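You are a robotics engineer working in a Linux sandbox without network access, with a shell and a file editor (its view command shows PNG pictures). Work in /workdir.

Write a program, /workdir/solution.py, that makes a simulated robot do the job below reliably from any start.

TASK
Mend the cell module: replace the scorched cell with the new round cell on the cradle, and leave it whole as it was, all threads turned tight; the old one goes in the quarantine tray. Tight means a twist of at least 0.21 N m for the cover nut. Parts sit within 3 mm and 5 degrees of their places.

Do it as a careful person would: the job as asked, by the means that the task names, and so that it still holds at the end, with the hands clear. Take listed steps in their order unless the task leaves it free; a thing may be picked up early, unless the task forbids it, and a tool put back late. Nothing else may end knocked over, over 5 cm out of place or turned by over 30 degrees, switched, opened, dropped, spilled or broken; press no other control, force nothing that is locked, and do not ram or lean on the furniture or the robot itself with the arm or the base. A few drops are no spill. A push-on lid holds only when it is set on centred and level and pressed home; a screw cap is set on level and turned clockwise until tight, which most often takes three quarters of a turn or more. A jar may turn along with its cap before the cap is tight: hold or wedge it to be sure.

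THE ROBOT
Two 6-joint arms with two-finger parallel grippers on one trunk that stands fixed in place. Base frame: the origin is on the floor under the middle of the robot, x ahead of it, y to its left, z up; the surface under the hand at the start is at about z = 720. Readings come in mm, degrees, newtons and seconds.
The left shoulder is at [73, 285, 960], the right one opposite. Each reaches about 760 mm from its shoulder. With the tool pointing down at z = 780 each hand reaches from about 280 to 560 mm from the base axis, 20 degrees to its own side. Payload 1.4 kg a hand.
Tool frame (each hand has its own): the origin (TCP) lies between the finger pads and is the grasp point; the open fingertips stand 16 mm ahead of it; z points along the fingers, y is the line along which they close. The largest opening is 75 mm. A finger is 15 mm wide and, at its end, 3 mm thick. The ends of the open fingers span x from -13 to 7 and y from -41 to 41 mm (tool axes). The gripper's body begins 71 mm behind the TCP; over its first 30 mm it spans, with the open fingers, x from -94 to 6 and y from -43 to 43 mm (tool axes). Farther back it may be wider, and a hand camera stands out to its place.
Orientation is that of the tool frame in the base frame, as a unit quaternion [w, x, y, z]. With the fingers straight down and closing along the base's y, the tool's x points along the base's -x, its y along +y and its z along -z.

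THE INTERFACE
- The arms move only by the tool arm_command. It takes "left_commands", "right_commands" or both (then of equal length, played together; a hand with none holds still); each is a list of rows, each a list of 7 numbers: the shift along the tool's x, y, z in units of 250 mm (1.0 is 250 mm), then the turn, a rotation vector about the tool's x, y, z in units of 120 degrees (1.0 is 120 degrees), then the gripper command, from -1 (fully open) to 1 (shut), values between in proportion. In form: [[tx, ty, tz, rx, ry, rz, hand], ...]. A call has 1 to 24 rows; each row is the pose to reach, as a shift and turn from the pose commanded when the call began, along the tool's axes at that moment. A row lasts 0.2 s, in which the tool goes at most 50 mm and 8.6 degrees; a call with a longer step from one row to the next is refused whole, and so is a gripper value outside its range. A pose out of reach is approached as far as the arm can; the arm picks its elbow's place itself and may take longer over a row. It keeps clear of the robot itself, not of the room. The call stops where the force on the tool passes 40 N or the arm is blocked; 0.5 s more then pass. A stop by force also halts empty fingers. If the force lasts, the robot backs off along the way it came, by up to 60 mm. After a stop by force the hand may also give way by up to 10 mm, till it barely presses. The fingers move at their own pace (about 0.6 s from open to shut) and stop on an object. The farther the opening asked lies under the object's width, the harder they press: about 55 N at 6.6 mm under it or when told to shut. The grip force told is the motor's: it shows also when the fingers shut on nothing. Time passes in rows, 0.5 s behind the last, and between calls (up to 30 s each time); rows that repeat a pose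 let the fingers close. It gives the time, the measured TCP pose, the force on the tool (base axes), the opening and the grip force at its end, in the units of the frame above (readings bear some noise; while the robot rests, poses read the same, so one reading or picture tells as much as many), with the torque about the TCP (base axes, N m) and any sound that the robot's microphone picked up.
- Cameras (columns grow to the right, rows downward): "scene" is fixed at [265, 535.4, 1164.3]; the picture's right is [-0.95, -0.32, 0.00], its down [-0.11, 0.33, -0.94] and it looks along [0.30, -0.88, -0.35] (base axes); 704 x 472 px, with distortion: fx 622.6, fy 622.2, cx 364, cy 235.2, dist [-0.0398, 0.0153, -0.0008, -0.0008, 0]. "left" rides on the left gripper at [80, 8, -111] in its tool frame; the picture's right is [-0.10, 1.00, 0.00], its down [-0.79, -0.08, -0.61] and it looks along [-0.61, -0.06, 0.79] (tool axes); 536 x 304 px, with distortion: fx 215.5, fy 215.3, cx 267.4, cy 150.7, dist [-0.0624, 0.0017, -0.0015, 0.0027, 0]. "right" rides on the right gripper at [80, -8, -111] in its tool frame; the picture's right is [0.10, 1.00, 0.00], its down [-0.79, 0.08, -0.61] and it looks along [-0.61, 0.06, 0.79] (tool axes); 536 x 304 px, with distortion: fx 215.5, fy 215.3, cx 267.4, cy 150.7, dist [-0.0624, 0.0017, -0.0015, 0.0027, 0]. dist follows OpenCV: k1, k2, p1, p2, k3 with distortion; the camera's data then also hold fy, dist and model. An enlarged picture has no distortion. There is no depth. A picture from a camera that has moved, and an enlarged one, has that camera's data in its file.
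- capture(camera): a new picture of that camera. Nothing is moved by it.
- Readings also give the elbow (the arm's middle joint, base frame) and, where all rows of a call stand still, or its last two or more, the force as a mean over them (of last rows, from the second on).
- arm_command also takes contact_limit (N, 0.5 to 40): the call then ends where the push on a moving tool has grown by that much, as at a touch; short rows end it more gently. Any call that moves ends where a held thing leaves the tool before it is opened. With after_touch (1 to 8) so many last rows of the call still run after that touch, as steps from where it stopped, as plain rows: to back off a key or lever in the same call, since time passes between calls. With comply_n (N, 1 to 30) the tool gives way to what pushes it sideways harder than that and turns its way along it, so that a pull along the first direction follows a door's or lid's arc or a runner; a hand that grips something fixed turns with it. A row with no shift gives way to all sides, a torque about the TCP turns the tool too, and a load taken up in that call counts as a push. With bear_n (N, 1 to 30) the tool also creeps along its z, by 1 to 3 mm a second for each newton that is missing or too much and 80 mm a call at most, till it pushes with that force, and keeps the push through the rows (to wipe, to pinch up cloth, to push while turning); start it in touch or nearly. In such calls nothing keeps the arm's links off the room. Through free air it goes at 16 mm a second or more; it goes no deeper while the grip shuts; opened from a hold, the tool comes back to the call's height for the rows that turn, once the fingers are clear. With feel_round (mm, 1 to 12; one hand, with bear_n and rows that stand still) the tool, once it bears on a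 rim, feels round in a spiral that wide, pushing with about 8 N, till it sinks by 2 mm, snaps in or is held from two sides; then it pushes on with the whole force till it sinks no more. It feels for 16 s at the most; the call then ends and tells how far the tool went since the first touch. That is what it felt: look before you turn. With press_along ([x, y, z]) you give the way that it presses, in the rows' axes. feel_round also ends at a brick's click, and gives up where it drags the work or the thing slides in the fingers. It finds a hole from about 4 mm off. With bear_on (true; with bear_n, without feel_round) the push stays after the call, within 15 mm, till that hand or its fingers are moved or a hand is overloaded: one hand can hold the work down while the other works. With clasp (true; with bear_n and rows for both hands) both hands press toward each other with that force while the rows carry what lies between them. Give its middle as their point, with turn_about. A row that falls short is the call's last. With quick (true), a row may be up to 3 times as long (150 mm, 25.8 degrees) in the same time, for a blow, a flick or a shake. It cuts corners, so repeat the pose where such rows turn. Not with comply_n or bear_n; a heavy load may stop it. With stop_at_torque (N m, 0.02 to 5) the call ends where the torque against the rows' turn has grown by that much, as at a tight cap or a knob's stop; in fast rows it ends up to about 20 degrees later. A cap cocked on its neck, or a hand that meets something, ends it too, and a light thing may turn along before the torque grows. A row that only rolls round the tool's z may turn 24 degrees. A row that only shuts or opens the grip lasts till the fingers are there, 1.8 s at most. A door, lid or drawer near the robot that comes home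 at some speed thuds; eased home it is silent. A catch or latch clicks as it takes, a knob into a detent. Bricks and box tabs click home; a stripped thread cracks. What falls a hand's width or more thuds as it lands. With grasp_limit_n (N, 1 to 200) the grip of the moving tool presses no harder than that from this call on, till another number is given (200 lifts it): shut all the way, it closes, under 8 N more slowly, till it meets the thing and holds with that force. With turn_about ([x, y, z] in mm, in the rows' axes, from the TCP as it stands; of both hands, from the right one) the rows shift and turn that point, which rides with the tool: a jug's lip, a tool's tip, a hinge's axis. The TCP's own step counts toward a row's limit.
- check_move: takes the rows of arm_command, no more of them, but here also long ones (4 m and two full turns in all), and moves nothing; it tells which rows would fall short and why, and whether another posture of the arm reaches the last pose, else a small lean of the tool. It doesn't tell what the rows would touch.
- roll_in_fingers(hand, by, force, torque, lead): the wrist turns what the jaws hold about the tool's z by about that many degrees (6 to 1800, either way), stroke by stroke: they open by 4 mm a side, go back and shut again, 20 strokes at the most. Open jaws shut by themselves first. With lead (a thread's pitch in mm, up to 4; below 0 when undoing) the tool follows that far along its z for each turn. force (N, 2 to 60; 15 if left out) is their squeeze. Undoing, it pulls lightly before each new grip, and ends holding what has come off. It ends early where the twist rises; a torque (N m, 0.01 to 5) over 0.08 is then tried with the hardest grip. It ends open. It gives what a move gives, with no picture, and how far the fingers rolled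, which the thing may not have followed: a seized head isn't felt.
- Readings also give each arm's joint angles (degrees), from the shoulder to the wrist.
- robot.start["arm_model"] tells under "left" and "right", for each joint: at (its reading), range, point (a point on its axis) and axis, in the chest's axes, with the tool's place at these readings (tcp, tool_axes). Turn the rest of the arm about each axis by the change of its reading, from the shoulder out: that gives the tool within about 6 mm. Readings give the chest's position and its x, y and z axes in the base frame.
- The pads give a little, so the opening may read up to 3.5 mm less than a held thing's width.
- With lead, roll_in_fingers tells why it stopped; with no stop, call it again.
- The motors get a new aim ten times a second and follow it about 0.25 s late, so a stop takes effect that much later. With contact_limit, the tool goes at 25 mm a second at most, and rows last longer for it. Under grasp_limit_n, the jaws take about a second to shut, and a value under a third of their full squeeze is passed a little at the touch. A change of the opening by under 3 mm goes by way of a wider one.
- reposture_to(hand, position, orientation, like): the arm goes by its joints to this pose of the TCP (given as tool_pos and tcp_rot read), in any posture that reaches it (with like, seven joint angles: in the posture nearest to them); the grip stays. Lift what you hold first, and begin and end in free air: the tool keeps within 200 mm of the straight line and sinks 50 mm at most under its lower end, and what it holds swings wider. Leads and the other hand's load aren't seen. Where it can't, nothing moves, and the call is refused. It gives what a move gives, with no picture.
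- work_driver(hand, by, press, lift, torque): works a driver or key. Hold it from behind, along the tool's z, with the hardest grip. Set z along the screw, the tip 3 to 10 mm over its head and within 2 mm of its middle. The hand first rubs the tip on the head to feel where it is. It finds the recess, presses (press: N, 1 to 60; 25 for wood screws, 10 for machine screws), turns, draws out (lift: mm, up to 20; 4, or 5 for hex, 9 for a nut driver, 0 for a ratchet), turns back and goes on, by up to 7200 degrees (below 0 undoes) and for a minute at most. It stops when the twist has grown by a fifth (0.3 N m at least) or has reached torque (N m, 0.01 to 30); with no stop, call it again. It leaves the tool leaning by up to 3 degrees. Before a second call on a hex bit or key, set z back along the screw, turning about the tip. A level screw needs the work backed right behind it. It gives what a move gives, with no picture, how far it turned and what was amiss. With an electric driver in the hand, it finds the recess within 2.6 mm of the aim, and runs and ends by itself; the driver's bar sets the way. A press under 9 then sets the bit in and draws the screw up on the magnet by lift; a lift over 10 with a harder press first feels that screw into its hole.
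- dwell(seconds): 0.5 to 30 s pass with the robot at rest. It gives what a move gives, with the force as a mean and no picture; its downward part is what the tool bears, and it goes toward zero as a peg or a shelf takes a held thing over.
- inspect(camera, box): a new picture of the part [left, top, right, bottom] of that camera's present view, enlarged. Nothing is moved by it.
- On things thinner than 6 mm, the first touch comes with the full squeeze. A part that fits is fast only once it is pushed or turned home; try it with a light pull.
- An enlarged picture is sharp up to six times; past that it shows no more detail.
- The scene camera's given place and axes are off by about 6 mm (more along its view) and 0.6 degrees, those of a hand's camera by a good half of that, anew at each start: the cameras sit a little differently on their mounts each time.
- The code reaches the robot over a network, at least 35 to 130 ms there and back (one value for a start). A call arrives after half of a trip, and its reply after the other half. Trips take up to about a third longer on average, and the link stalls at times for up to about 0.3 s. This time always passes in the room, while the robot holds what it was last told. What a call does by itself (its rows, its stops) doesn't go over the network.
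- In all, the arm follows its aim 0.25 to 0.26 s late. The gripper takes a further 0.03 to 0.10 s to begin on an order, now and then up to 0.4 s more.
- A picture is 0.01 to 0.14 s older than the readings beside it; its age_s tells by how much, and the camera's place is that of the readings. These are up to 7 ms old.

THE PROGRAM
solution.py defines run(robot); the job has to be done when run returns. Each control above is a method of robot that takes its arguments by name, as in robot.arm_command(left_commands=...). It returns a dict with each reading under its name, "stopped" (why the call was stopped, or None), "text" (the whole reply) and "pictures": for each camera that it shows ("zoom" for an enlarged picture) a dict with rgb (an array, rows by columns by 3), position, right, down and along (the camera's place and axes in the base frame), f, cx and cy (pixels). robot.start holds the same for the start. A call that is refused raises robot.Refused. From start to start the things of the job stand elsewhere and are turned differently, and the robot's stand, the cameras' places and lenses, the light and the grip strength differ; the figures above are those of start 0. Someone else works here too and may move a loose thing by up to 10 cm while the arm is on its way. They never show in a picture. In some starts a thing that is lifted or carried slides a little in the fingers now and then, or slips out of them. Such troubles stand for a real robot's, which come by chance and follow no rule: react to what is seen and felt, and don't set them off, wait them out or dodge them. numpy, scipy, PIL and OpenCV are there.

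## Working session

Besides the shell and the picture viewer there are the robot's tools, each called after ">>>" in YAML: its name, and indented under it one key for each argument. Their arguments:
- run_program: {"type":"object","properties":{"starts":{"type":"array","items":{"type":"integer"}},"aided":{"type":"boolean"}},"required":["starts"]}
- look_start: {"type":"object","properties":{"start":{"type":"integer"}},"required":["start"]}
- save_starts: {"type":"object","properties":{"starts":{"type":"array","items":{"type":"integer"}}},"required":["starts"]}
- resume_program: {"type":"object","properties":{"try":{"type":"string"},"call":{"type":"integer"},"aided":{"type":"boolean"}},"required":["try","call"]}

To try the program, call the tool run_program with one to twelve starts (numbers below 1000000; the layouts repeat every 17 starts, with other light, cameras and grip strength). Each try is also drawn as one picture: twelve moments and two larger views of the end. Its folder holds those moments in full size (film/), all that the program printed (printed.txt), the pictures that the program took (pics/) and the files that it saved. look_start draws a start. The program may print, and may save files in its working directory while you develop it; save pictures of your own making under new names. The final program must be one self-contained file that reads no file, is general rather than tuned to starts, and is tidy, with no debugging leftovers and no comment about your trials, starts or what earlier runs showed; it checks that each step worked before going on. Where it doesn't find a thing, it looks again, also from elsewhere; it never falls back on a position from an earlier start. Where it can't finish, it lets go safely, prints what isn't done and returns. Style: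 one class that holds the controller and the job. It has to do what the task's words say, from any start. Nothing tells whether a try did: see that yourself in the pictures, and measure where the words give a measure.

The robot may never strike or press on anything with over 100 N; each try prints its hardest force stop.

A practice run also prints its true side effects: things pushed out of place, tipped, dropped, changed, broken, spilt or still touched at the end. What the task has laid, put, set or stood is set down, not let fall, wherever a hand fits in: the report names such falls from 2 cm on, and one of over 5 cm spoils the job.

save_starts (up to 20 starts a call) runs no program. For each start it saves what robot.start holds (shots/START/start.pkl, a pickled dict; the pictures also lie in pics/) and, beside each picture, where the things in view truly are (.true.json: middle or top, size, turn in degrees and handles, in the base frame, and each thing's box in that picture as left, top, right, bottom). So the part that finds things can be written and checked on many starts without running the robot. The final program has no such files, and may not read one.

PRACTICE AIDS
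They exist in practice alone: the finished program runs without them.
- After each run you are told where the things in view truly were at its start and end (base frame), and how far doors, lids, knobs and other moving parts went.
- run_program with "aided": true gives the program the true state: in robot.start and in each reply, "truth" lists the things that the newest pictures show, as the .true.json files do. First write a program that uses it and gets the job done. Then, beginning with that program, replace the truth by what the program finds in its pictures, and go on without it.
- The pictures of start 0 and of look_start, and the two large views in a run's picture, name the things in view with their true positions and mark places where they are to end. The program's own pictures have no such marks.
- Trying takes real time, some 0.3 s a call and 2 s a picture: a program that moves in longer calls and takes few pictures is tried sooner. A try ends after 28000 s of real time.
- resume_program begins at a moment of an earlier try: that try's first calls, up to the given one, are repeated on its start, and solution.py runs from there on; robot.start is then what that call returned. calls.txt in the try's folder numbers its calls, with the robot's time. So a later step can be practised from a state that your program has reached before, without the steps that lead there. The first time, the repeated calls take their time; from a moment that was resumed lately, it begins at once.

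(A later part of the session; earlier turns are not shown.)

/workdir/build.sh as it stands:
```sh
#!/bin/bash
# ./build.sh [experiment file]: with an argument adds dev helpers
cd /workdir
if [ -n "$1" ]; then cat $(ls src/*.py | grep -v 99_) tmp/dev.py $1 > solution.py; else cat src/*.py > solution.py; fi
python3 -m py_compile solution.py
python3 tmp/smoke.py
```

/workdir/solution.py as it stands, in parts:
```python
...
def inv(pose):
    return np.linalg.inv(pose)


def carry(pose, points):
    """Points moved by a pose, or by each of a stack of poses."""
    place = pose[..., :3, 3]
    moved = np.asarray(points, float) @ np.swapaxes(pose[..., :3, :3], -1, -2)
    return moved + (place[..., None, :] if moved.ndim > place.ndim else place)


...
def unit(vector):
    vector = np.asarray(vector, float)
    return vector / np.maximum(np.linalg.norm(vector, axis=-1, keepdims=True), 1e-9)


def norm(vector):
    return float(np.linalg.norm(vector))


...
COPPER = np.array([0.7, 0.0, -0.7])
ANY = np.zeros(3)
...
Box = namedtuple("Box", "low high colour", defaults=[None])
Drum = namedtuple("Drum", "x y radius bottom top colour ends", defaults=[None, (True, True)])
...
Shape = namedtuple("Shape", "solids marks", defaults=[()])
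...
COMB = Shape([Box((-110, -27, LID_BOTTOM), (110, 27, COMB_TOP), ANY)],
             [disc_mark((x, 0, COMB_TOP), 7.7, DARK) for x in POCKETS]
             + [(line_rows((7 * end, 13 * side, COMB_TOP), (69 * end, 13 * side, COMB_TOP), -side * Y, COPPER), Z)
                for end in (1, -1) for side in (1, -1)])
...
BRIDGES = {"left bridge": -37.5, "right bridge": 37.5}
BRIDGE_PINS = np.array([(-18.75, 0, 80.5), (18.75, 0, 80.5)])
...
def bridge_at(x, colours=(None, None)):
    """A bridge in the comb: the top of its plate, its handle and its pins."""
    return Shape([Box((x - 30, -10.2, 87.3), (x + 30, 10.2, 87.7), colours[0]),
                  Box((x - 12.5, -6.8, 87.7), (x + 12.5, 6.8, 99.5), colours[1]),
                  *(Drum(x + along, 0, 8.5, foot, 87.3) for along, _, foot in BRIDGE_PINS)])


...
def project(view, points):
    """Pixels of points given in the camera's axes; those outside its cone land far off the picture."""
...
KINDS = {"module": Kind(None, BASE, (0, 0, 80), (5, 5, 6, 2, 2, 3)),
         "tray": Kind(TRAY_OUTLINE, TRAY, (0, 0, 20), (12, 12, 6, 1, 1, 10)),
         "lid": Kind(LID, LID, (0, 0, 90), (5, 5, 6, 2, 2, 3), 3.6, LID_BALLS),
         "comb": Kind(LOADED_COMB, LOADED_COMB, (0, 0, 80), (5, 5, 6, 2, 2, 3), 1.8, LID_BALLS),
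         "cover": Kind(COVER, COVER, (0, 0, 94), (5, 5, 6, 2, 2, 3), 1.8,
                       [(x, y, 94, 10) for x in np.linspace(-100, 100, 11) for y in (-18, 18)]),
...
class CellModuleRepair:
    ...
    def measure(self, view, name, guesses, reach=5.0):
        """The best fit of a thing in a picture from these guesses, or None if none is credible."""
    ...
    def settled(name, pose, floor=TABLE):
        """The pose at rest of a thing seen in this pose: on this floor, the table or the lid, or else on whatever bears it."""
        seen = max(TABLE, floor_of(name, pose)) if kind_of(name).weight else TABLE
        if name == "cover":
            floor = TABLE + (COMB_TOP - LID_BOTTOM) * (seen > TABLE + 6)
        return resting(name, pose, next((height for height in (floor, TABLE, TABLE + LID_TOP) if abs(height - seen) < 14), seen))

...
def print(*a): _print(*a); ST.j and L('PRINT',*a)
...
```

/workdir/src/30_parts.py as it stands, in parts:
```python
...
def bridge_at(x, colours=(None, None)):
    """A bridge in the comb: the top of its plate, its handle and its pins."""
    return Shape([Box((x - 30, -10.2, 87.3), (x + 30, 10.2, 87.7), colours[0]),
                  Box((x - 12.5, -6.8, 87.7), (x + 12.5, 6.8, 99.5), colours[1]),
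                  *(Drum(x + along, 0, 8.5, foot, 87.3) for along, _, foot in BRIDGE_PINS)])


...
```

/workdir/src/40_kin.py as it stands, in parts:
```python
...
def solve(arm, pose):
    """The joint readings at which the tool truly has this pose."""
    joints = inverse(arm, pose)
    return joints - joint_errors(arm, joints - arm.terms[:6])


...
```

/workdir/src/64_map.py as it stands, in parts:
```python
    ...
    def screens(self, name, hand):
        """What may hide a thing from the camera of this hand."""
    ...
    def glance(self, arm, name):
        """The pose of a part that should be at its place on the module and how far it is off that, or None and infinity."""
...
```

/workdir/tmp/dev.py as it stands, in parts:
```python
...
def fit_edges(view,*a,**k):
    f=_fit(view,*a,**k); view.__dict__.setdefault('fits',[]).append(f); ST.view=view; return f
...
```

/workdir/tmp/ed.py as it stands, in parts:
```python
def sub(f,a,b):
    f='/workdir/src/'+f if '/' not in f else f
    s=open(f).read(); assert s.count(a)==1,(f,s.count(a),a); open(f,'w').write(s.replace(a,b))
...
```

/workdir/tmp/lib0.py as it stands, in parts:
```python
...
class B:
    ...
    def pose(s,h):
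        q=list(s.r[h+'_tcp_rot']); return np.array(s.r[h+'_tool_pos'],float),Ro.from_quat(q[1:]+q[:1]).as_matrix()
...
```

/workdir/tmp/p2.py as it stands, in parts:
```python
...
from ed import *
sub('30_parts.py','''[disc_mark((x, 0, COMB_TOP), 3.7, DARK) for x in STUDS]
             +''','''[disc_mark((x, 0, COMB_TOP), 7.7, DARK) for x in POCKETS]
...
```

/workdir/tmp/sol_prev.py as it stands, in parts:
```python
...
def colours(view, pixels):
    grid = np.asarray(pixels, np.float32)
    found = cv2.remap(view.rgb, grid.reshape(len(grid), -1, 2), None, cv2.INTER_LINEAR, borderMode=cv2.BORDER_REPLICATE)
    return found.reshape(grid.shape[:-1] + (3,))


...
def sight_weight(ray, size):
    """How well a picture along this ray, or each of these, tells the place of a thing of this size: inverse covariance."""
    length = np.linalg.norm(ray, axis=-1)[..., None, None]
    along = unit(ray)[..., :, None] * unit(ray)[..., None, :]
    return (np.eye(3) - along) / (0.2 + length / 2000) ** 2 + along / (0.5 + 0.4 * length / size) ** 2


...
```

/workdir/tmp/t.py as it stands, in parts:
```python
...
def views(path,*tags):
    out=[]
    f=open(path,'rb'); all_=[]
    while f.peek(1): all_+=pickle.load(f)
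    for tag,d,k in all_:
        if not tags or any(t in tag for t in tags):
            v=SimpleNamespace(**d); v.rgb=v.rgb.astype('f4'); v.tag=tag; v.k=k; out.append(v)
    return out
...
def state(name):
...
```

```bash
cd /workdir; cat src/80_job.py src/99_run.py; cat tmp/b6.py; cat tmp/e5.py; cat tmp/e4.py; cat tmp/e.py
```

```text
    # ------------------------------------------------------------ the job

    def uncover(self):
        """Lay the cover aside if it lies on the comb."""
        cover = self.things["cover"]
        if floor_of("cover", self.where("cover")) > TABLE + 6:
            if "comb" not in self.fitted():
                self.note("comb", cover.pose, cover.place)
            self.lay_aside("cover", flat_grasps("cover"))

    def remove_lid(self):
        name = "lid" if "lid" in self.things else "comb"
        if name == "comb":
            self.uncover()
        if floor_of(name, self.where(name)) > TABLE + 10:
            self.lay_aside(name, flat_grasps(name))

    def find_scorched(self):
        """See which cell is scorched and which way up each one stands."""
        module = self.things["module"]
        seats = np.array([shift(x, 0, POCKET_FLOOR + 35) for x in POCKETS])
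        for arm in sorted(self.arms, key=lambda arm: norm(arm.root - module.pose[:3, 3])):
            close = self.viewpoints(arm, carry(module.pose, corners(module.shape)), 2500, 110, 260)
            across = carry(inv(module.pose), (forward(arm, close) @ arm.mount)[:, :3, 3])
            for joints in close[np.argsort(-np.abs(unit(across - 45 * Z)[:, 1]))[:3]]:
                self.go(arm, joints)
                seen = self.locate(arm, "module")
                if seen is None:
                    continue
                brown, green, red = (paint_share(module.view, seen @ seats, heights, paint) for heights, paint in
                                     (((-8, 0, 8), "brown"), ((-8, 0, 8), "green"), ((21, 26, 31), "red")))
                scorched, red_up = (brown - green).argmax(), red > 0.5
                if brown[scorched] > 0.4 and np.delete(green, scorched).min() > 0.5 and np.abs(red - 0.5).min() > 0.2:
                    cells = [cell_in_pocket(x, up) for x, up in zip(POCKETS, red_up)]
                    self.pocket = standing(seats[scorched, :3, 3], red_up[scorched]), cells.pop(scorched)
                    module.shape = join(BASE, pocket_rim(POCKETS[scorched]), *cells)
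                    self.note("old cell", self.pocket[0], "module", self.pocket[1])
                    return
        raise Trouble("no cell looks scorched")

    def tray_rests(self):
        tray = self.things["tray"].pose
        return ([(tray @ standing((x, y, TRAY_FLOOR + 35), red_up), np.hypot(x, 2 * y) / 15)
                 for x in (-28, 0, 28) for y in (-13, 0, 13) for red_up in (True, False)]
                + [(tray @ lying((0, y, TRAY_FLOOR + 16), yaw), 5.0) for y in (-10, 0, 10) for yaw in (0, 180)])

    def in_tray(self, name):
        place = carry(inv(self.things["tray"].pose), self.where(name)[:3, 3])
        return self.things[name].place == "table" and abs(place[0]) < 55 and abs(place[1]) < 42

    def quarantine(self):
        if not self.in_tray("old cell"):
            arm, pose = self.fetch("old cell", self.tray_rests, cell_grasps())
            for _ in range(3):
                pose = inv(self.things["tray"].pose) @ self.hover(arm, pose)
                if self.locate(arm, "tray") is not None:
                    self.set_down(arm, self.things["tray"].pose @ pose)
                    break
                pose = self.handiest(arm, self.tray_rests())
                if pose is None:
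                    break
        if not self.in_tray("old cell"):
            raise Trouble("the old cell is not in the tray")

    def ease_down(self, arm, pose, mouth):
        """Lower the held part through the mouth of its seat, stirring it where it binds; False if it does not go home."""
        grasp, point, plate = arm.held.grasp, foot_of(arm.held.name, pose), arm.held.name in PLATES
        over, jams, stuck = mouth + 1, 0, False
        while over > (4.0 if plate and jams < 3 else 6.0):
            shares = np.linspace(0, 1, 16 if stuck else 4)[1:]
            radii, phases = stuck * (1 + 0.6 * jams) * np.sin(np.pi * shares) ** 0.5, 11 * shares + 2.4 * jams
            heights = over + 4 * stuck - shares * (9 + stuck * (4 + 1.5 * jams))
            poses = [shift(radius * np.cos(phase), radius * np.sin(phase), height) @ pose
                     @ spin(Z * 0.45 * radius * np.sin(0.7 * phase)) for radius, phase, height in zip(radii, phases, heights)]
            if not self.follow(arm, solve(arm, np.array(poses) @ inv(grasp))):
                raise Trouble(f"the {arm.held.name} was stopped on its way in")
            before, over = over, carry(self.tool(arm) @ grasp, point)[2] - carry(pose, point)[2]
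            stuck = before - over < 3.0
            jams += stuck
            if jams > 6 or (over > mouth - 2 and jams > 3 * plate):
                return False
        self.lower(arm, pose)
        return True

    def mate(self, arm, seat, mouth):
        """Put the held part into its seat on the module, which it enters so far above that."""
        for attempt in range(6):
            pose = self.line_up(arm, seat, mouth, 0.4 * attempt * (attempt > 1))
            if self.ease_down(arm, pose, mouth):
                return
            self.move(arm, shift(z=mouth + 9) @ pose @ inv(arm.held.grasp), 3)
            self.check_hold(arm)
        raise Trouble(f"the {arm.held.name} does not go home")

    def leave_fitted(self, arm):
        """Let go of a part at its place on the module, and see that it sits there."""
        name = arm.held.name
        pose, shape = self.seat_of(name)
        self.release(arm)
        self.note(name, pose, "module", shape)
        self.module_seen(arm)
        self.confirm(name, arm)
        if name not in self.fitted():
            raise Trouble(f"the {name} is not at its place")

    def fit_cell(self):
        if self.things["new cell"].place != "module":
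            arm, pose = self.fetch("new cell", lambda: [(self.things["module"].pose @ self.pocket[0], 0.0)], cell_grasps(), steepest=20)
            seat = inv(self.things["module"].pose) @ self.hover(arm, pose)
            self.module_seen(arm)
            self.mate(arm, seat, POCKET_RIM - POCKET_FLOOR)
            self.leave_fitted(arm)

    def fit_flat(self, name):
        """Put a plate or a bridge on. It hides the module from the hand's camera, so that looks first with it held aside."""
        if name not in self.fitted():
            seat = self.seat_of(name)[0]
            arm, pose = self.fetch(name, lambda: [(self.things["module"].pose @ seat, 0.0)], flat_grasps(name))
            self.hover(arm, pose, 110 * pose[:3, 1] * np.sign(pose[:3, 1] @ (arm.root - pose[:3, 3])) + 6 * Z)
            self.module_seen(arm)
            self.mate(arm, seat, (STUD_TOP if name in PLATES else COMB_TOP) - underside(name))
            self.leave_fitted(arm)

    def check_bridge(self, name):
        """See from several places whether both pins of a bridge are in their holes; if not, put the map right."""
        known, pull, pose = 0.05 * np.eye(3), np.zeros((3, 2)), None
        for arm in self.stations("comb"):
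            expected = self.module_seen(arm) @ self.things[name].pose
            seen = self.glance(arm, name)[0]
            if seen is not None:
                pose, pins = seen, carry(seen, BRIDGE_PINS)
                weight = sight_weight(pins[0] - self.things["module"].view.pose[:3, 3], 55)
                known, pull = known + weight, pull + weight @ (pins - carry(expected, BRIDGE_PINS)).T
        if pose is None:
            self.note(name, self.where(name), "lost")
            self.search(name)
        elif np.linalg.norm(np.linalg.solve(known, pull), axis=0).max() > 3:
            self.note(name, self.settled(name, pose))

    def fit_bridges(self):
        """Set right the bridges that have jumped out of their holes."""
        for name, x in BRIDGES.items():
            if name not in self.things:
                self.note(name, shift(x), "module", bridge_at(x))
        for name in BRIDGES:
            for _ in range(4):
                self.fit_flat(name)
                self.check_bridge(name)
                if name in self.fitted():
                    break
            else:
                raise Trouble(f"the {name} does not go home")

    def fit_lid(self):
        if "lid" not in self.things:
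            self.uncover()
            self.fit_flat("comb")
            self.fit_bridges()
        self.fit_flat(self.top())

    def look_over_module(self):
        """See where the module stands, and which of the parts that should be on it are there."""
        arm = self.face("module")
        if self.locate(arm, "module") is None:
            arm = self.face("module")
            self.module_seen(arm)
        for name in self.fitted():
            if not any(name in PLATES.get(over, ()) for over in self.fitted()):
                self.confirm(name, arm)

    def check_job(self):
        self.look_over_module()
        missing = {"new cell", self.top(), *NUTS} - set(self.fitted())
        if missing:
            raise Trouble(f"the module lacks its {' and '.join(missing)}")
        for name in ("tray", "old cell"):
            self.locate(self.face(name), name)
        self.quarantine()

    def lifts_clear(self, arm):
        """Lift the held part away from what it is near, as far as the arm reaches; False if it turns out to be fixed."""
        start = self.tool(arm)
        if self.room(arm, arm.joints, alone=True) > 6:
            return True
        lift = self.lift_at(arm.held.name, start @ arm.held.grasp)
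        while lift > 0 and leeway(solve(arm, shift(z=lift) @ start)) < -3:
            lift -= 4
        self.slide(arm, shift(z=lift) @ start)
        if self.tool(arm)[2, 3] - start[2, 3] > lift - 11:
            return True
        self.slide(arm, start)
        return False

    def free_hand(self, arm):
        """Set down what the hand holds, or let go of what is fixed or gone, and draw back."""
        held, start = arm.held, self.tool(arm)
        if held and arm.gap > held.width - 6 and self.lifts_clear(arm):
            self.put_aside(arm)
        else:
            if held:
                arm.held = None
                self.note(held.name, resting(held.name, start @ held.grasp), "lost")
            self.grip(arm, max(arm.opening, arm.gap + 18))
            if self.room(arm, arm.joints, alone=True) < 20:
                self.draw_back(arm, 38)
        if held and held.name == "lid":
            self.part_lid()

    def find_lost(self):
        for name in [name for name, thing in self.things.items() if thing.place == "lost"]:
            self.search(name)

    def recover(self):
        for arm in self.arms:
            self.anchor(arm)
            self.free_hand(arm)
        if "new cell" in self.things:
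            self.find_lost()
            self.look_over_module()
            self.find_lost()

    def persist(self, what, step, tries=5):
        """Do a step, putting things in order and trying again after a mishap; True if it got done."""
        for attempt in range(tries):
            try:
                if attempt:
                    self.recover()
                step()
                return True
            except (Trouble, self.robot.Refused) as trouble:
                print(f"Trouble with {what}: {trouble}")
        return False

    def withdraw(self):
        for arm in self.arms:
            self.free_hand(arm)
        for arm in sorted(self.arms, key=lambda arm: arm.read_pose[2, 3]):
            self.park(arm)

    def steps(self):
        return [("looking over the table", self.survey),
                *((f"taking the {name} off", lambda name=name: self.remove_nut(name)) for name in NUTS),
                ("taking the lid off", self.remove_lid),
                ("finding the scorched cell", self.find_scorched),
                ("putting the scorched cell in the tray", self.quarantine),
                ("fitting the new cell", self.fit_cell),
                ("putting the lid back", self.fit_lid),
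                *((f"putting the {name} back", lambda name=name: self.fit_nut(name)) for name in NUTS),
                *((f"tightening the {name}", lambda name=name, share=share: self.tighten(name, share * TIGHT))
                  for name, share in (("right nut", 0.8), ("left nut", 1.6), ("right nut", 1.6))),
                ("checking the job", self.check_job)]

    def work(self):
        steps = self.steps()
        while steps and self.persist(*steps[0]):
            steps.pop(0)
        self.persist("drawing the hands back", self.withdraw, 2)
        print("Not done: " + ", ".join(what for what, _ in steps) if steps else "The module is mended.")


def run(robot):
    CellModuleRepair(robot).work()
import sys; sys.path.insert(0,'tmp')
from t import *
V=views('runs/053_start41/views.pkl')
j=state('053_start41/s8'); j.things.pop('cover')
j.things['comb'].shape=COMB
for n,x in BRIDGES.items(): j.things[n].shape=bridge_at(x)
M0=j.things['module'].pose
for a,v in zip(V,V[1:]):
    n=int(a.tag.split()[0])
    if 'module' in a.tag and 532<n<860:
        f=j.measure(a,'module',[a.k['pose']]); s='%s %s'%(a.tag,f and '%.2f %d %s'%(f.support,f.count,f.pose[:3,3].round(1)))
        if f and 'place' in v.tag and abs(v.k['pose'][0,3]-M0[0,3])>10:
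            name='left bridge' if v.k['pose'][0,3]>M0[0,3] else 'right bridge'
            j.things['module'].pose=j.settled('module',f.pose); E=j.where(name); j.snap=lambda *a:v
            P,off=j.glance(None,name)
            if P is not None:
                d=carry(P,BRIDGE_PINS)-carry(f.pose@j.things[name].pose,BRIDGE_PINS); r=unit(P[:3,3]+85*Z-v.pose[:3,3])
                s+=' %s along %s across %s'%(name[0],(d@r).round(1),np.linalg.norm(d-np.outer(d@r,r),axis=1).round(1))
            else: s+=' none'
        print(s)
def run(robot):
    j=load_state(robot,'/workdir/runs/042_start41/s7.pkl'); ST.j=j; ST.calls=451
    j.call('dwell',seconds=0.5)
    for a in j.arms: j.anchor(a)
    j.things['lid'].pose=level(457,478,-88,-LID_BOTTOM); j.part_lid(); j.calls=ST.calls; save_state(j,'a.pkl')
    stages(robot,'a.pkl',7)
def run(robot):
    FAULTS.extend([('hold','lid',32),('hold','old cell',32),('line_up','new cell',10),('line_up','lid',0)])
    robot.dwell(seconds=0.5)
    stages(robot,'/workdir/runs/042_start34/s3.pkl',7)
def run(robot): stages(robot)
```

```bash
cd /workdir; cat tmp/dev.py; cat tmp/t.py; cat tmp/ed.py; python3 tmp/b6.py
```

```text
import pickle, time
np.set_printoptions(precision=2,suppress=True,linewidth=170)
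def draw(view,fits,name=None,k=1):
    im=cv2.resize(np.clip(view.rgb*170/np.percentile(view.rgb,95),0,255).astype('u1')[:,:,::-1],None,fx=k,fy=k,interpolation=cv2.INTER_CUBIC)
    for fit in (fits if isinstance(fits,list) else [fits]):
      if fit is not None and fit.count:
        for u,h in zip(project(view,carry(inv(view.pose)@fit.pose,fit.points)),fit.hits):
            cv2.circle(im,tuple(int(round(a)) for a in (u+.5)*k-.5),1 if k>1 else 0,(0,255,0) if h else (0,0,255),-1)
    if name: cv2.imwrite(name,im)
    return im
def tr(T,*names):
    for t in T or []:
        if any(n in t['name'] for n in names): print('   T',t['name'],t.get('centre'),t.get('yaw'),t.get('tilt'))
def truth_things(T):
    out={}
    for t in T or []:
        if 'centre' in t: out.setdefault(t['name'],[]).append(t)
    return out
def save_state(j,name='state.pkl'):
    d={k:v for k,v in vars(j).items() if k not in('robot','fit_result','last')}
    def cv(o):
        if isinstance(o,SimpleNamespace): return ('NS',{k:cv(v) for k,v in vars(o).items() if k not in('rgb','fits')})
        if isinstance(o,(Box,Drum,Shape)): return ('NT',type(o).__name__,[cv(v) for v in o])
        if isinstance(o,list): return ('L',[cv(v) for v in o])
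        if isinstance(o,tuple): return ('T',[cv(v) for v in o])
        if isinstance(o,dict): return ('D',{k:cv(v) for k,v in o.items()})
        return ('V',o)
    pickle.dump(cv(d),open(name,'wb'))
def load_state(robot,name):
    def cv(o):
        t=o[0]
        if t=='NS': return SimpleNamespace(**{k:cv(v) for k,v in o[1].items()})
        if t=='NT': return globals()[o[1]](*[cv(v) for v in o[2]])
        if t=='L': return [cv(v) for v in o[1]]
        if t=='T': return tuple(cv(v) for v in o[1])
        if t=='D': return {k:cv(v) for k,v in o[1].items()}
        return o[1]
    j=CellModuleRepair.__new__(CellModuleRepair); j.drag={}; vars(j).update(cv(pickle.load(open(name,'rb')))); j.robot=robot
    if not hasattr(j,'pocket'): j.pocket=(j.seat,j.seated) if hasattr(j,'seat') else None
    return j
def say(j,arm,tag,M=None):
    T=j.tool(arm); P=T if M is None else inv(M)@T
    print(tag,'p',P[:3,3].round(1),'yaw %.1f'%heading(-P[:3,0]),'z',P[:2,2].round(3),'F',arm.force.round(1),'M',arm.moment,'gap',arm.gap,arm.squeeze)
def brief(r): print('   >',' | '.join(l for l in r['text'].split('\n') if not l.startswith(('left_','right_','chest','time_s','truth')))[:600])
def quick_cal(j,arm,M,n=7):
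    j.find_mount(arm)
    pts=carry(M,[(x,y,z) for x in np.linspace(-110,110,9) for y in (-27,27) for z in (104,)])
    C=j.viewpoints(arm,pts,1500)
    w=np.array([3,1.5,1,1,1.5,.6]); ch=[C[0]]
    while len(ch)<n: ch.append(C[np.argmax(np.min([np.linalg.norm((C-c)*w,axis=1) for c in ch],0))])
    while ch:
        k=int(np.argmin([np.linalg.norm((c-arm.joints)*w) for c in ch])); q=ch.pop(k)
        j.travel(arm,q); v=j.snap(arm,carry(M,corners(WHOLE)),20 if len(arm.sightings)<3 else 6)
        G=[g if g[:3,0]@M[:3,0]>0 else g@spin(Z*180) for g in lid_guesses(v,824,M[:2,3],190)]
        fits=[fit_edges(v,WHOLE,g,(5,5,8,4,4,3),4,pivot=(0,0,104)) for g in G]
        if not fits: print('none'); continue
        f=max(fits,key=lambda f:f.count)
        if f.support>.7:
            arm.sightings.append((v,inv(v.pose)@f.pose,np.array([.4,.4,.4,.12,.1,.1])))
            M=j.calibrate(M); j.things['module'].pose=M
    print('cal',arm.terms,j.fit_result.cost)
    return M
VIEWS=[]
def keep(v,tag,**k):
    d=dict(vars(v)); d['rgb']=np.round(v.rgb).astype('u1'); VIEWS.append((tag,d,k)); pickle.dump(VIEWS,open('views.pkl','wb')); return v

import traceback, functools, os, re
LOGF=open('log.txt','w',buffering=1)
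ST=SimpleNamespace(calls=0,truth={},depth=0,pics=0,j=None,texts={})
_print=print
def L(*a): _print('%d %.0fs'%(ST.calls,ST.j.now if hasattr(ST.j,'now') else 0),' '*ST.depth,*a,file=LOGF)
def fmt(v):
    if isinstance(v,np.ndarray) and v.shape==(4,4): return '<%.1f %.1f %.1f h%.1f z(%.2f %.2f)>'%(*v[:3,3],heading(v[:3,0]),*v[:2,2])
    if isinstance(v,Grasp): return 'G(%.0f w%.0f)'%(np.degrees(np.arctan2(v.pose[0,2],v.pose[2,2])),v.width)
    if isinstance(v,SimpleNamespace):
        if hasattr(v,'side'): return v.name[0].upper()
        if hasattr(v,'legs'): return 'plan %s %s %s final %s legs %d'%(fmt(v.arm),fmt(v.grasp),fmt(v.end),v.final,len(v.legs))
        if hasattr(v,'rise'): return 'w(%s %.0f %.0f..%.0f r%.2f)'%(fmt(v.arm),between(v.grasp.pose[:3,2],-Z),getattr(v,'low',0),getattr(v,'high',0),v.rise)
        if hasattr(v,'support'): return 'fit(%.2f %d %s)'%(v.support,v.count,fmt(v.pose))
        return 'ns'
    if isinstance(v,(float,np.floating)): return '%.1f'%v
    if isinstance(v,tuple): return '('+' '.join(fmt(x) for x in v if not(isinstance(x,np.ndarray) and x.ndim==1))+')'
    if isinstance(v,list) : return '[%d]'%len(v)
    if callable(v): return ''
    return str(v)[:40]
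def wrap_method(name,after=None,enter=False):
    f=getattr(CellModuleRepair,name)
    @functools.wraps(f)
    def g(self,*a,**k):
        ST.j=self
        if enter: L(name+'>',*map(fmt,a)); ST.depth+=1
        c=ST.calls
        try: r=f(self,*a,**k)
        finally: ST.depth-=enter
        x=after(self,r,*a,**k) if after else ''
        if x is not None and (not enter or r is not None or x): L(name,*([] if enter else [fmt(v) for v in a if not(isinstance(v,np.ndarray))]),'=',fmt(r),x,'(%d)'%(ST.calls-c))
        return r
    setattr(CellModuleRepair,name,g)
_call=CellModuleRepair.call
def call(self,control,**k):
    ST.calls+=1; ST.j=self
    try: r=_call(self,control,**k)
    except self.robot.Refused as e: ST.calls-=1; L('REFUSED',control,e); raise
    self.now=r.get('time_s',getattr(self,'now',0))
    if r.get('truth'): ST.truth=truth_things(r['truth'])
    for n in ('module base','quarantine tray','cradle','leaflet'):
        for t in ST.truth.get(n,[]):
            v=np.r_[t['centre'],t['yaw'],t['tilt']]; old=ST.__dict__.setdefault('was',{}).setdefault(n,v)
            if np.abs(v-old).max()>2.5: L('MOVED',n,old,'->',v); ST.was[n]=v
    if r.get('stopped'): L('STOPPED',r['stopped'])
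    for l in r['text'].split('\n'):
        if l and not l.startswith(('left_','right_','chest','time_s','truth')) and 'allow a turn' not in l and 'of its own' not in l:
            key=re.sub(r'[-0-9.]+','#',l)[:70]; n=ST.texts[key]=ST.texts.get(key,0)+1
            if l!='taken' and (n<3 or any(w in l for w in ('sound','heard','thud','click','crack','commanded','short'))): L('TEXT',l[:300])
    return r
CellModuleRepair.call=call
_fit=fit_edges
def fit_edges(view,*a,**k):
    f=_fit(view,*a,**k); view.__dict__.setdefault('fits',[]).append(f); ST.view=view; return f
def shot(j,tag):
    v=ST.view; f=max(v.fits,key=lambda f:f.count*f.support); v.fits=[]
    draw(v,f,'v%03d_%s.jpg'%(ST.calls,tag.replace(' ','_'))); del v.fits
    keep(v,'%d %s'%(ST.calls,tag),pose=f.pose); return '[%.2f %d]'%(f.support,f.count)
def keep(v,tag,**k):
    d=dict(vars(v)); d['rgb']=np.round(v.rgb).astype('u1')
    with open('views.pkl','ab') as f: pickle.dump([(tag,d,k)],f)
    return v
TN={'comb':'cell comb','cover':'module cover','left bridge':'contact bridge','right bridge':'contact bridge','module':'module base','lid':'module cover','tray':'quarantine tray','new cell':'round cell','old cell':'scorched cell','left nut':'cover nut','right nut':'cover nut'}
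def true_of(name,p):
    T=ST.truth.get(TN[name])
    if not T: return ''
    t=min(T,key=lambda t:norm(np.array(t['centre'])-p)); return 'T%s y%s t%s'%(t['centre'],t['yaw'],t['tilt'])
wrap_method('examine',lambda j,r,arm,name,*a:shot(j,name)+' '+true_of(name,carry(j.things[name].pose,kind_of(name).middle)))
def _held(j,r,arm):
    G=arm.held.grasp; p=carry(j.tool(arm)@G,kind_of(arm.held.name).middle)
    return shot(j,'held')+' mid%s ax%s gap %.1f model%s %s'%(carry(G,kind_of(arm.held.name).middle).round(1),G[:3,2].round(2),arm.gap,p.round(1),true_of(arm.held.name,p))
wrap_method('check_hold',_held)
wrap_method('settle',lambda j,r,arm,pose,point=(0,0,0),**k:'err%s %s'%((carry(j.tool(arm),point)-carry(pose,point)).round(1),angles(j.tool(arm)[:3,:3]@pose[:3,:3].T).round(1)))
wrap_method('lower',lambda j,r,arm,pose,*a:'err%s F%s'%(((j.tool(arm)@arm.held.grasp)[:3,3]-pose[:3,3]).round(1),arm.force))
wrap_method('close',lambda j,r,arm,*a:'gap %.1f %.0f'%(arm.gap,arm.squeeze))
for n in ('plan','strokes','comes_off','find_mount'): wrap_method(n)
def _sw(j,r,work,*a,**k):
    P=j.tool(work.arm)@inv(work.grasp.pose); t=ST.truth.get('module base',[{}])[0]
    n=min(ST.truth.get('cover nut',[{'centre':[0,0,0],'yaw':0}]),key=lambda t:norm(np.array(t['centre'])-work.foot))
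    return 'err%s J3 %.0f F%s Mz %.2f M%s y%s N%s y%s'%((P[:3,3]-work.foot-Z*work.rise).round(1),work.arm.joints[2],work.arm.force.round(0),work.arm.moment[2],t.get('centre'),t.get('yaw'),n['centre'],n['yaw'])
wrap_method('sweep',_sw); 
wrap_method('glance',lambda j,r,arm,name:shot(j,'place')+' '+true_of(name,carry(j.where(name),kind_of(name).middle)))
wrap_method('confirm',lambda j,r,name,*a:j.things[name].place+fmt(j.where(name)))
wrap_method('follow',lambda j,r,arm,*a,**k:'%s F%s'%(fmt(j.tool(arm)@arm.held.grasp),arm.force.round(0)) if traceback.extract_stack()[-3].name=='ease_down' else None)
wrap_method('slide',lambda j,r,arm,pose,*a,**k:'err%s F%s'%((j.tool(arm)[:3,3]-pose[:3,3]).round(1),arm.force.round(0)) if traceback.extract_stack()[-4].name=='comes_off' else None)
for n in ('take','hover','set_down','release','search','mate','line_up','put_aside','map_table','recover','start_nut','tighten','look_over_module','lay_aside','check_bridge','part_lid'): wrap_method(n,enter=True)
def _cmp(j,r,arm,viewer):
    v=ST.view; n=len(v.fits)//2; best=lambda fs:max(fs,key=lambda f:f.count*f.support); a,b=best(v.fits[:n]),best(v.fits[n:]); del v.fits
    name=arm.held.name; P=j.tool(arm)@arm.held.grasp; M=j.things['module'].pose; ft=foot_of(name,P)
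    draw(v,[a,b],'v%03d_cmp.jpg'%ST.calls); keep(v,'%d cmp'%ST.calls,name=name,part=P,module=M,tool=j.tool(arm),gap=arm.gap,worker=arm.name,base=a.pose,held=b.pose)
    ray=carry(inv(M),v.pose[:3,3])-carry(inv(M)@P,ft); S=inv(a.pose)@b.pose; B=inv(M)@P
    return 'eye%s base[%.2f %d] part[%.2f %d] seen%s believed%s rot%s'%(ray.round(0),a.support,a.count,b.support,b.count,carry(S,ft).round(1),carry(B,ft).round(1),angles(S[:3,:3]@B[:3,:3].T).round(1))
def _quiet(f):
    return lambda j,r,*a,**k:f(j,r,*a,**k)
wrap_method('compare',_cmp); wrap_method('ease_down'); wrap_method('anchor')
TRIES=3
def print(*a): _print(*a); ST.j and L('PRINT',*a)
def stages(robot,state=None,last=99):
    if state:
        j=load_state(robot,state); ST.calls=j.calls; first=j.stage
    else: j=CellModuleRepair(robot); first=0
    ST.j=j
    for k,(what,step) in enumerate(j.steps()):
        if first<=k<=last:
            j.stage=k; j.calls=ST.calls; save_state(j,'s%d.pkl'%k); L('=====',k,what)
            try: ok=j.persist(what,step,TRIES)
            except Exception as e: L(traceback.format_exc()); ok=False; print(repr(e))
            if not ok: print('FAILED stage',k,'from call',j.calls,'at',ST.calls); return None
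    if k<=last: j.withdraw()
    j.stage=min(k,last)+1; j.calls=ST.calls; save_state(j,'s%d.pkl'%j.stage); print('done to',j.stage,'call',ST.calls,'t',j.now); return j
_send=CellModuleRepair.send
def send(self,arm,aims,opening=None,**k):
    d=dict(arm=arm.name,before=arm.joints.copy(),aim0=arm.aim.copy(),aims=np.array(aims),held=arm.held and arm.held.name,gap=arm.gap,k=k,by=[f.name for f in traceback.extract_stack()[-6:-1] if f.name!='g'],lag=arm.lag.copy())
    r=_send(self,arm,aims,opening,**k); d.update(after=arm.joints.copy(),call=ST.calls,F=arm.force,M=arm.moment,gap1=arm.gap,t=self.now)
    with open('sends.pkl','ab') as f: pickle.dump(d,f)
    return r
CellModuleRepair.send=send
FAULTS=[]   # (method, name, rise)
def slip(j,arm,rise):
    if rise: j.move(arm,shift(z=rise)@j.tool(arm),5)
    j.grip(arm,arm.gap+8); j.call('dwell',seconds=1); arm.held.width=99; L('DROPPED',arm.held.name,[(n,[(t['centre'],t['yaw'],t['tilt']) for t in T]) for n,T in ST.truth.items() if n in('contact bridge',)])
    raise Trouble('test drop')
def faulty(method):
    f=getattr(CellModuleRepair,method)
    def g(self,arm,*a,**k):
        r=f(self,arm,*a,**k)
        if FAULTS and FAULTS[0][0]==method and arm.held and FAULTS[0][1]==arm.held.name: slip(self,arm,FAULTS.pop(0)[2])
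        return r
    setattr(CellModuleRepair,method,g)
for n in('hold','line_up'): faulty(n)
import sys; sys.path.insert(0,'/workdir')
from solution import *
import json,glob,pickle
np.set_printoptions(precision=2,suppress=True,linewidth=170)
def load(f):
    d=json.load(open(f[:-4]+'.json')); d['rgb']=cv2.imread(f)[:,:,::-1]; return d
if __name__=='__main__':
  fs=sorted(glob.glob('/workdir/runs/011_start2/pics/*zoom*.png'))
  ims=[]
  for f in fs[7:9]:
    d=load(f); print({k:v for k,v in d.items() if k!='rgb'})
    v=make_view(d); rgb,shown,grid=plan_view(v,824,(521,-350),190)
    print(len(lid_guesses(v,824,(521,-350),190)))
    ims.append(rgb*shown[...,None])
  cv2.imwrite('/workdir/tmp/m.png',np.hstack(ims)[:,:,::-1])
def views(path,*tags):
    out=[]
    f=open(path,'rb'); all_=[]
    while f.peek(1): all_+=pickle.load(f)
    for tag,d,k in all_:
        if not tags or any(t in tag for t in tags):
            v=SimpleNamespace(**d); v.rgb=v.rgb.astype('f4'); v.tag=tag; v.k=k; out.append(v)
    return out
def sends(run):
    f=open(f'/workdir/runs/{run}/sends.pkl','rb'); out=[]
    while f.peek(1): out.append(SimpleNamespace(**pickle.load(f)))
    return out
def state(name):
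    def cv(o):
        t=o[0]
        if t=='NS': return SimpleNamespace(**{k:cv(v) for k,v in o[1].items()})
        if t=='NT': return globals()[o[1]](*[cv(v) for v in o[2]])
        if t=='L': return [cv(v) for v in o[1]]
        if t=='T': return tuple(cv(v) for v in o[1])
        if t=='D': return {k:cv(v) for k,v in o[1].items()}
        return o[1]
    j=CellModuleRepair.__new__(CellModuleRepair); vars(j).update(cv(pickle.load(open('/workdir/runs/'+name+'.pkl','rb')))); return j
def sub(f,a,b):
    f='/workdir/src/'+f if '/' not in f else f
    s=open(f).read(); assert s.count(a)==1,(f,s.count(a),a); open(f,'w').write(s.replace(a,b))
def cut(f,a,b,new):
    f='/workdir/src/'+f; s=open(f).read(); i=s.index(a); j=s.index(b,i) if b else len(s); open(f,'w').write(s[:i]+new+s[j:])
535 module 0.91 228 [535.  153.8 717.6] l along [-9.5 -8. ] across [10.1  8.8]
539 module 0.84 390 [537.8 157.1 719.8] l along [-5.7 -6.9] across [8.8 7.5]
543 module 0.78 308 [537.8 159.4 721.4] l along [-5.5 -5.5] across [9.2 8. ]
547 module 0.95 275 [536.8 157.8 718.3] l along [-4.1 -4.6] across [9.8 8.4]
564 module None
582 module 0.91 126 [533.9 155.6 721. ]
697 module 0.81 404 [537.9 154.7 720.3]
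701 module 0.86 420 [537.1 156.7 719.1] l along [-2.4 -3. ] across [12.2 12.1]
721 module 0.91 105 [535.7 156.4 718.3]
734 module 0.99 140 [534.6 154.7 720.4] l along [-2.3 -0.9] across [1.2 1. ]
737 module 0.96 275 [538.4 155.8 717.9] l along [-4.6 -5.3] across [0.4 0.4]
741 module 0.88 344 [537.5 160.3 718.8] l along [-6.4 -5.7] across [1.2 1.9]
745 module 0.84 248 [538.7 158.3 720.8] l along [-1.3 -1.1] across [1.4 0.6]
749 module 0.80 229 [536.7 154.3 719.2] l along [-6.3 -7.2] across [0.7 0.6]
754 module 0.83 436 [536.9 154.3 720.4] r along [-2.9 -3.5] across [1.8 1.9]
757 module 0.80 295 [537.7 157.4 718.4] r along [-21.4 -21.1] across [6.5 6.4]
761 module 0.87 246 [540.1 160.8 718.7] r along [0.7 0.6] across [0.8 0.7]
765 module 0.87 396 [537.5 159.2 719.3] r along [-7.7 -9.3] across [1.4 0.9]
783 module 0.86 249 [535.8 154.9 719.6]
809 module 0.85 346 [536.1 154.3 718.8]
814 module 0.88 307 [536.  153.5 718.4] l along [-4.2 -4.5] across [1.3 0.9]
818 module 0.83 392 [537.6 157.8 719.6] l along [-3.8 -3.1] across [0.9 0.8]
822 module 0.82 313 [538.1 157.7 721.1] l along [-12.4 -11.8] across [1.8 1.5]
826 module 0.88 334 [537.4 154.9 719.3] l along [-6.6 -6.2] across [0.8 1.4]
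830 module 0.84 440 [536.4 155.7 719.7] r along [-1.8 -2.1] across [1.8 1.9]
833 module 0.77 275 [536.3 159.1 718.6] r along [-4.3 -4. ] across [0.9 1.2]
837 module 0.84 276 [538.8 159.  721.6] r along [-6.8 -6.8] across [1.1 1.9]
841 module 0.83 374 [537.8 156.1 719.7] r along [-7.9 -9.3] across [1.2 0.8]
859 module 0.89 253 [535.4 154.8 719.4]
```

```bash
cd /workdir; cat > tmp/b7.py <<'EOF'
import sys; sys.path.insert(0,'tmp')
from t import *
import solution as S
V=views('runs/053_start41/views.pkl')
j=state('053_start41/s8'); j.things.pop('cover')
j.things['comb'].shape=COMB
for n,x in BRIDGES.items(): j.things[n].shape=bridge_at(x)
M0=j.things['module'].pose
cases=[]
for a,v in zip(V,V[1:]):
    n=int(a.tag.split()[0])
    if 'module' in a.tag and 730<n<860:
        f=j.measure(a,'module',[a.k['pose']])
        if f and 'place' in v.tag and abs(v.k['pose'][0,3]-M0[0,3])>10:
            name='left bridge' if v.k['pose'][0,3]>M0[0,3] else 'right bridge'
            cases.append((n,name,f.pose,v))
def model(L,W,zt,hl,hw,hz,th=0.4):
    return Shape([Box((-L,-W,zt-th),(L,W,zt),COPPER),Box((-hl,-hw,zt),(hl,hw,hz),ANY),*(Drum(a,0,8.5,f,zt-th) for a,_,f in BRIDGE_PINS)])
def test(shape,show=None):
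    S.KINDS['bridge']=S.KINDS['bridge']._replace(look=shape)
    out=[];ims=[]
    for n,name,M,v in cases:
        j.things['module'].pose=j.settled('module',M)
        E=M@j.things[name].pose
        f=j.measure(v,name,[E])
        if f is None: out.append((np.nan,)*4); continue
        d=carry(f.pose,BRIDGE_PINS)-carry(E,BRIDGE_PINS); r=unit(f.pose[:3,3]+85*Z-v.pose[:3,3])
        out.append(((d@r).mean(),np.linalg.norm(d-np.outer(d@r,r),axis=1).max(),f.support,f.count))
        if show:
            im=np.clip(v.rgb*170/np.percentile(v.rgb,95),0,255).astype('u1')[:,:,::-1].copy()
            for u,h in zip(project(v,carry(inv(v.pose)@f.pose,f.points)),f.hits): cv2.circle(im,tuple(int(round(a)) for a in u),1,(0,255,0) if h else (0,0,255),-1)
            ims.append(im)
    if show: cv2.imwrite(show,np.vstack([np.hstack(ims[k:k+3]) for k in range(0,9,3)]))
    return np.array(out)
if __name__=='__main__':
    o=test(model(30,10.2,87.7,12.5,6.8,99.5),'tmp/m.png'); print(o.T)
    for p in [(30.5,11,87.7,13,7,99.5),(31,11,87.7,13,7,100),(31,10.5,87.7,13,7,100),(31,11,88,13,7,100),(31,11,88,14,7,101),(30.75,11,88,13,7.5,101)]:
        o=test(model(*p)); print(p,np.nanmedian(o,0),np.nanstd(o,0),np.isnan(o[:,0]).sum())
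EOF
python3 tmp/b7.py; grep -h -i -A12 '"contact bridge"' runs/053_start41/*.json 2>/dev/null | head -40; ls runs/053_start41 | head -30
```

```text
a.pkl
calls.txt
film
film.png
log.txt
pics
printed.txt
s7.pkl
s8.pkl
sends.pkl
solution.py
v457_cover.jpg
v472_held.jpg
v474_held.jpg
v483_cover.jpg
v487_comb.jpg
v500_held.jpg
v502_held.jpg
v503_module.jpg
v507_cmp.jpg
v510_cmp.jpg
v532_module.jpg
v533_place.jpg
v535_module.jpg
v536_place.jpg
v539_module.jpg
v540_place.jpg
v543_module.jpg
v544_place.jpg
v547_module.jpgTraceback (most recent call last):
  File "/workdir/tmp/b7.py", line 36, in <module>
    o=test(model(30,10.2,87.7,12.5,6.8,99.5),'tmp/m.png'); print(o.T)
  File "/workdir/tmp/b7.py", line 33, in test
    if show: cv2.imwrite(show,np.vstack([np.hstack(ims[k:k+3]) for k in range(0,9,3)]))
                              ~~~~~~~~~^^^^^^^^^^^^^^^^^^^^^^^^^^^^^^^^^^^^^^^^^^^^^^^
    return _nx.concatenate(arrs, 0, dtype=dtype, casting=casting)
           ~~~~~~~~~~~~~~~^^^^^^^^^^^^^^^^^^^^^^^^^^^^^^^^^^^^^^^
ValueError: all the input array dimensions except for the concatenation axis must match exactly, but along dimension 1, the array at index 0 has size 1608 and the array at index 2 has size 1072
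```

View /workdir/tmp/m.png

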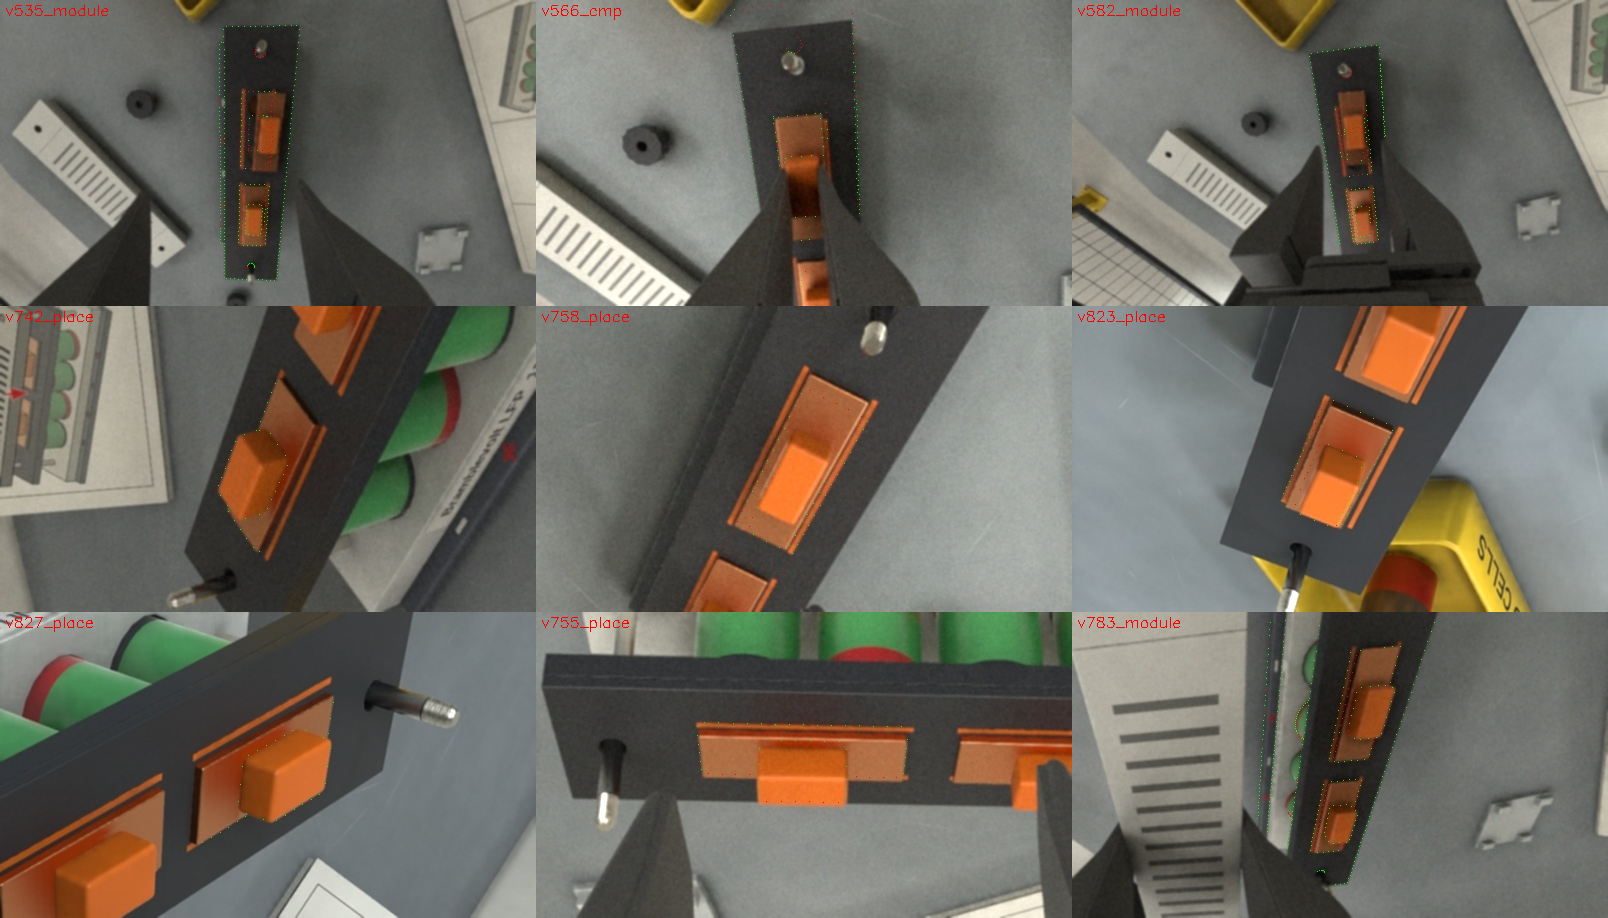

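```bash
cd /workdir; sed -i 's/for k in range(0,9,3)/for k in range(0,len(ims)-2,3)/' tmp/b7.py; python3 tmp/b7.py
```

```text
[[-0.48 -4.25   nan -0.38   nan -3.15   nan  1.47   nan -4.22   nan   nan   nan -2.77   nan  0.36   nan]
 [ 3.01  0.48   nan  1.36   nan  2.     nan  0.69   nan  0.88   nan   nan   nan  2.05   nan  1.87   nan]
 [ 0.68  0.75   nan  0.76   nan  0.72   nan  0.91   nan  0.74   nan   nan   nan  0.79   nan  0.67   nan]
 [42.   48.     nan 41.     nan 41.     nan 51.     nan 43.     nan   nan   nan 42.     nan 42.     nan]]
(30.5, 11, 87.7, 13, 7, 99.5) [-0.92  1.36  0.82 48.  ] [2.08 0.49 0.08 4.29] 1
(31, 11, 87.7, 13, 7, 100) [ 0.21  1.31  0.8  46.  ] [2.3  0.49 0.07 6.08] 3
(31, 10.5, 87.7, 13, 7, 100) [-1.29  1.49  0.72 41.5 ] [0.9  0.38 0.06 3.5 ] 7
(31, 11, 88, 13, 7, 100) [-0.28  1.47  0.81 47.  ] [2.17 0.46 0.07 5.86] 2
(31, 11, 88, 14, 7, 101) [-2.37  1.7   0.74 44.  ] [2.73 0.43 0.08 7.04] 12
(30.75, 11, 88, 13, 7.5, 101) [-0.01  2.66  0.71 42.  ] [2.93 0.64 0.07 4.11] 8
```

```bash
cd /workdir; cat > tmp/b8.py <<'EOF'
import sys; sys.path.insert(0,'tmp')
from b7 import *
def score(p):
    sh=model(*p); s=[]
    for n,name,M,v in cases:
        j.things['module'].pose=j.settled('module',M); E=M@j.things[name].pose
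        f=fit_edges(v,sh,E,(3,3,3,1,2,5),5,j.screens(name,v.hand),(0,0,90)); s.append(f.support)
    return np.mean(s)
p=np.array([30.5,11,87.7,13,7,99.5,0.4]); best=score(p); print(best)
for step in (0.6,0.3,0.3):
    for k in range(7):
        for sg in (1,-1):
            q=p.copy(); q[k]+=sg*step
            if q[6]<0.2: continue
            s=score(q)
            if s>best: best,p=s,q; break
    print(p,best)
print(test(model(*p),'tmp/m.png').T)
EOF
time python3 tmp/b8.py
```

```text
0.8067042779148516
[ 30.5  11.   88.3  13.    6.4 100.1   0.4] 0.8540288432228129
[ 30.5  11.   88.   12.7   6.4 100.4   0.4] 0.8832749050592055
[ 30.5  11.   88.3  12.7   6.4 100.4   0.4] 0.8866833777768154
[[ 1.06  0.41 -3.61 -4.77 -0.18 -1.28  0.25 -3.41 -0.17 -0.08 -3.03 -1.28 -2.53  1.25 -1.71 -7.53  0.53]
 [ 1.75  1.49  2.36  1.28  1.2   1.44  2.28  1.26  1.45  1.04  1.77  2.04  1.84  1.55  1.54  2.06  1.3 ]
 [ 0.98  0.95  0.91  0.9   0.84  0.85  0.71  0.95  0.9   0.93  0.88  0.75  0.91  0.91  0.91  0.89  0.88]
 [65.   63.   53.   57.   49.   50.   47.   58.   53.   56.   50.   47.   50.   51.   53.   57.   52.  ]]
real	0m21.076s
user	0m20.941s
sys	0m0.247s
```

```bash
cd /workdir; python3 - <<'EOF'
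import sys; sys.path.insert(0,'tmp')
from ed import *
sub('30_parts.py','Box((x - 30, -10.2, 87.3), (x + 30, 10.2, 87.7), colours[0])','Box((x - 30.5, -11, 87.6), (x + 30.5, 11, 88), colours[0])')
sub('30_parts.py','Box((x - 12.5, -6.8, 87.7), (x + 12.5, 6.8, 99.5), colours[1])','Box((x - 12.7, -6.5, 88), (x + 12.7, 6.5, 100.2), colours[1])')
sub('30_parts.py','8.5, foot, 87.3)','8.5, foot, 87.6)')
sub('80_job.py','.view.pose[:3, 3], 55)','.view.pose[:3, 3], 15)')
EOF
./build.sh tmp/e5.py; cat > tmp/b9.py <<'EOF'
import sys; sys.path.insert(0,'tmp')
from b7 import *
known,pull=0.05*np.eye(3),np.zeros((3,2)); last=None
for n,name,M,v in cases+[(0,None,0,0)]:
    if last and name!=last: print(last,np.linalg.solve(known,pull).T.round(1).tolist()); known,pull=0.05*np.eye(3),np.zeros((3,2))
    if name is None: break
    last=name; j.things['module'].pose=j.settled('module',M); j.snap=lambda *a:v
    P=j.glance(None,name)[0]
    if P is None: print('none'); continue
    pins=carry(P,BRIDGE_PINS); w=sight_weight(pins[0]-v.pose[:3,3],15); known=known+w; pull=pull+w@(pins-carry(M@j.things[name].pose,BRIDGE_PINS)).T
    print('  ',np.linalg.norm(np.linalg.solve(known,pull),axis=0).max().round(1))
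EOF
python3 tmp/b9.py
```

```text
smoke ok at dwell
   1.9
   2.1
   2.7
   1.6
   1.7
left bridge [[0.6, -1.0, -1.3], [0.5, -0.8, -1.2]]
   1.2
   2.0
   1.6
   1.6
right bridge [[-1.5, -0.1, -0.2], [-1.4, 0.1, 0.1]]
   1.1
   2.4
   1.2
   1.5
left bridge [[0.4, 0.1, -0.9], [0.2, 0.0, -1.5]]
   1.4
   1.3
   1.3
   1.3
right bridge [[-1.0, -0.4, -0.7], [-1.0, -0.2, -0.4]]
```

```bash
cd /workdir; sed -i 's/axis=0).max() > 3:/axis=0).max() > 3.5:/' src/80_job.py; ./build.sh tmp/e5.py
```

```text
smoke ok at dwell
```

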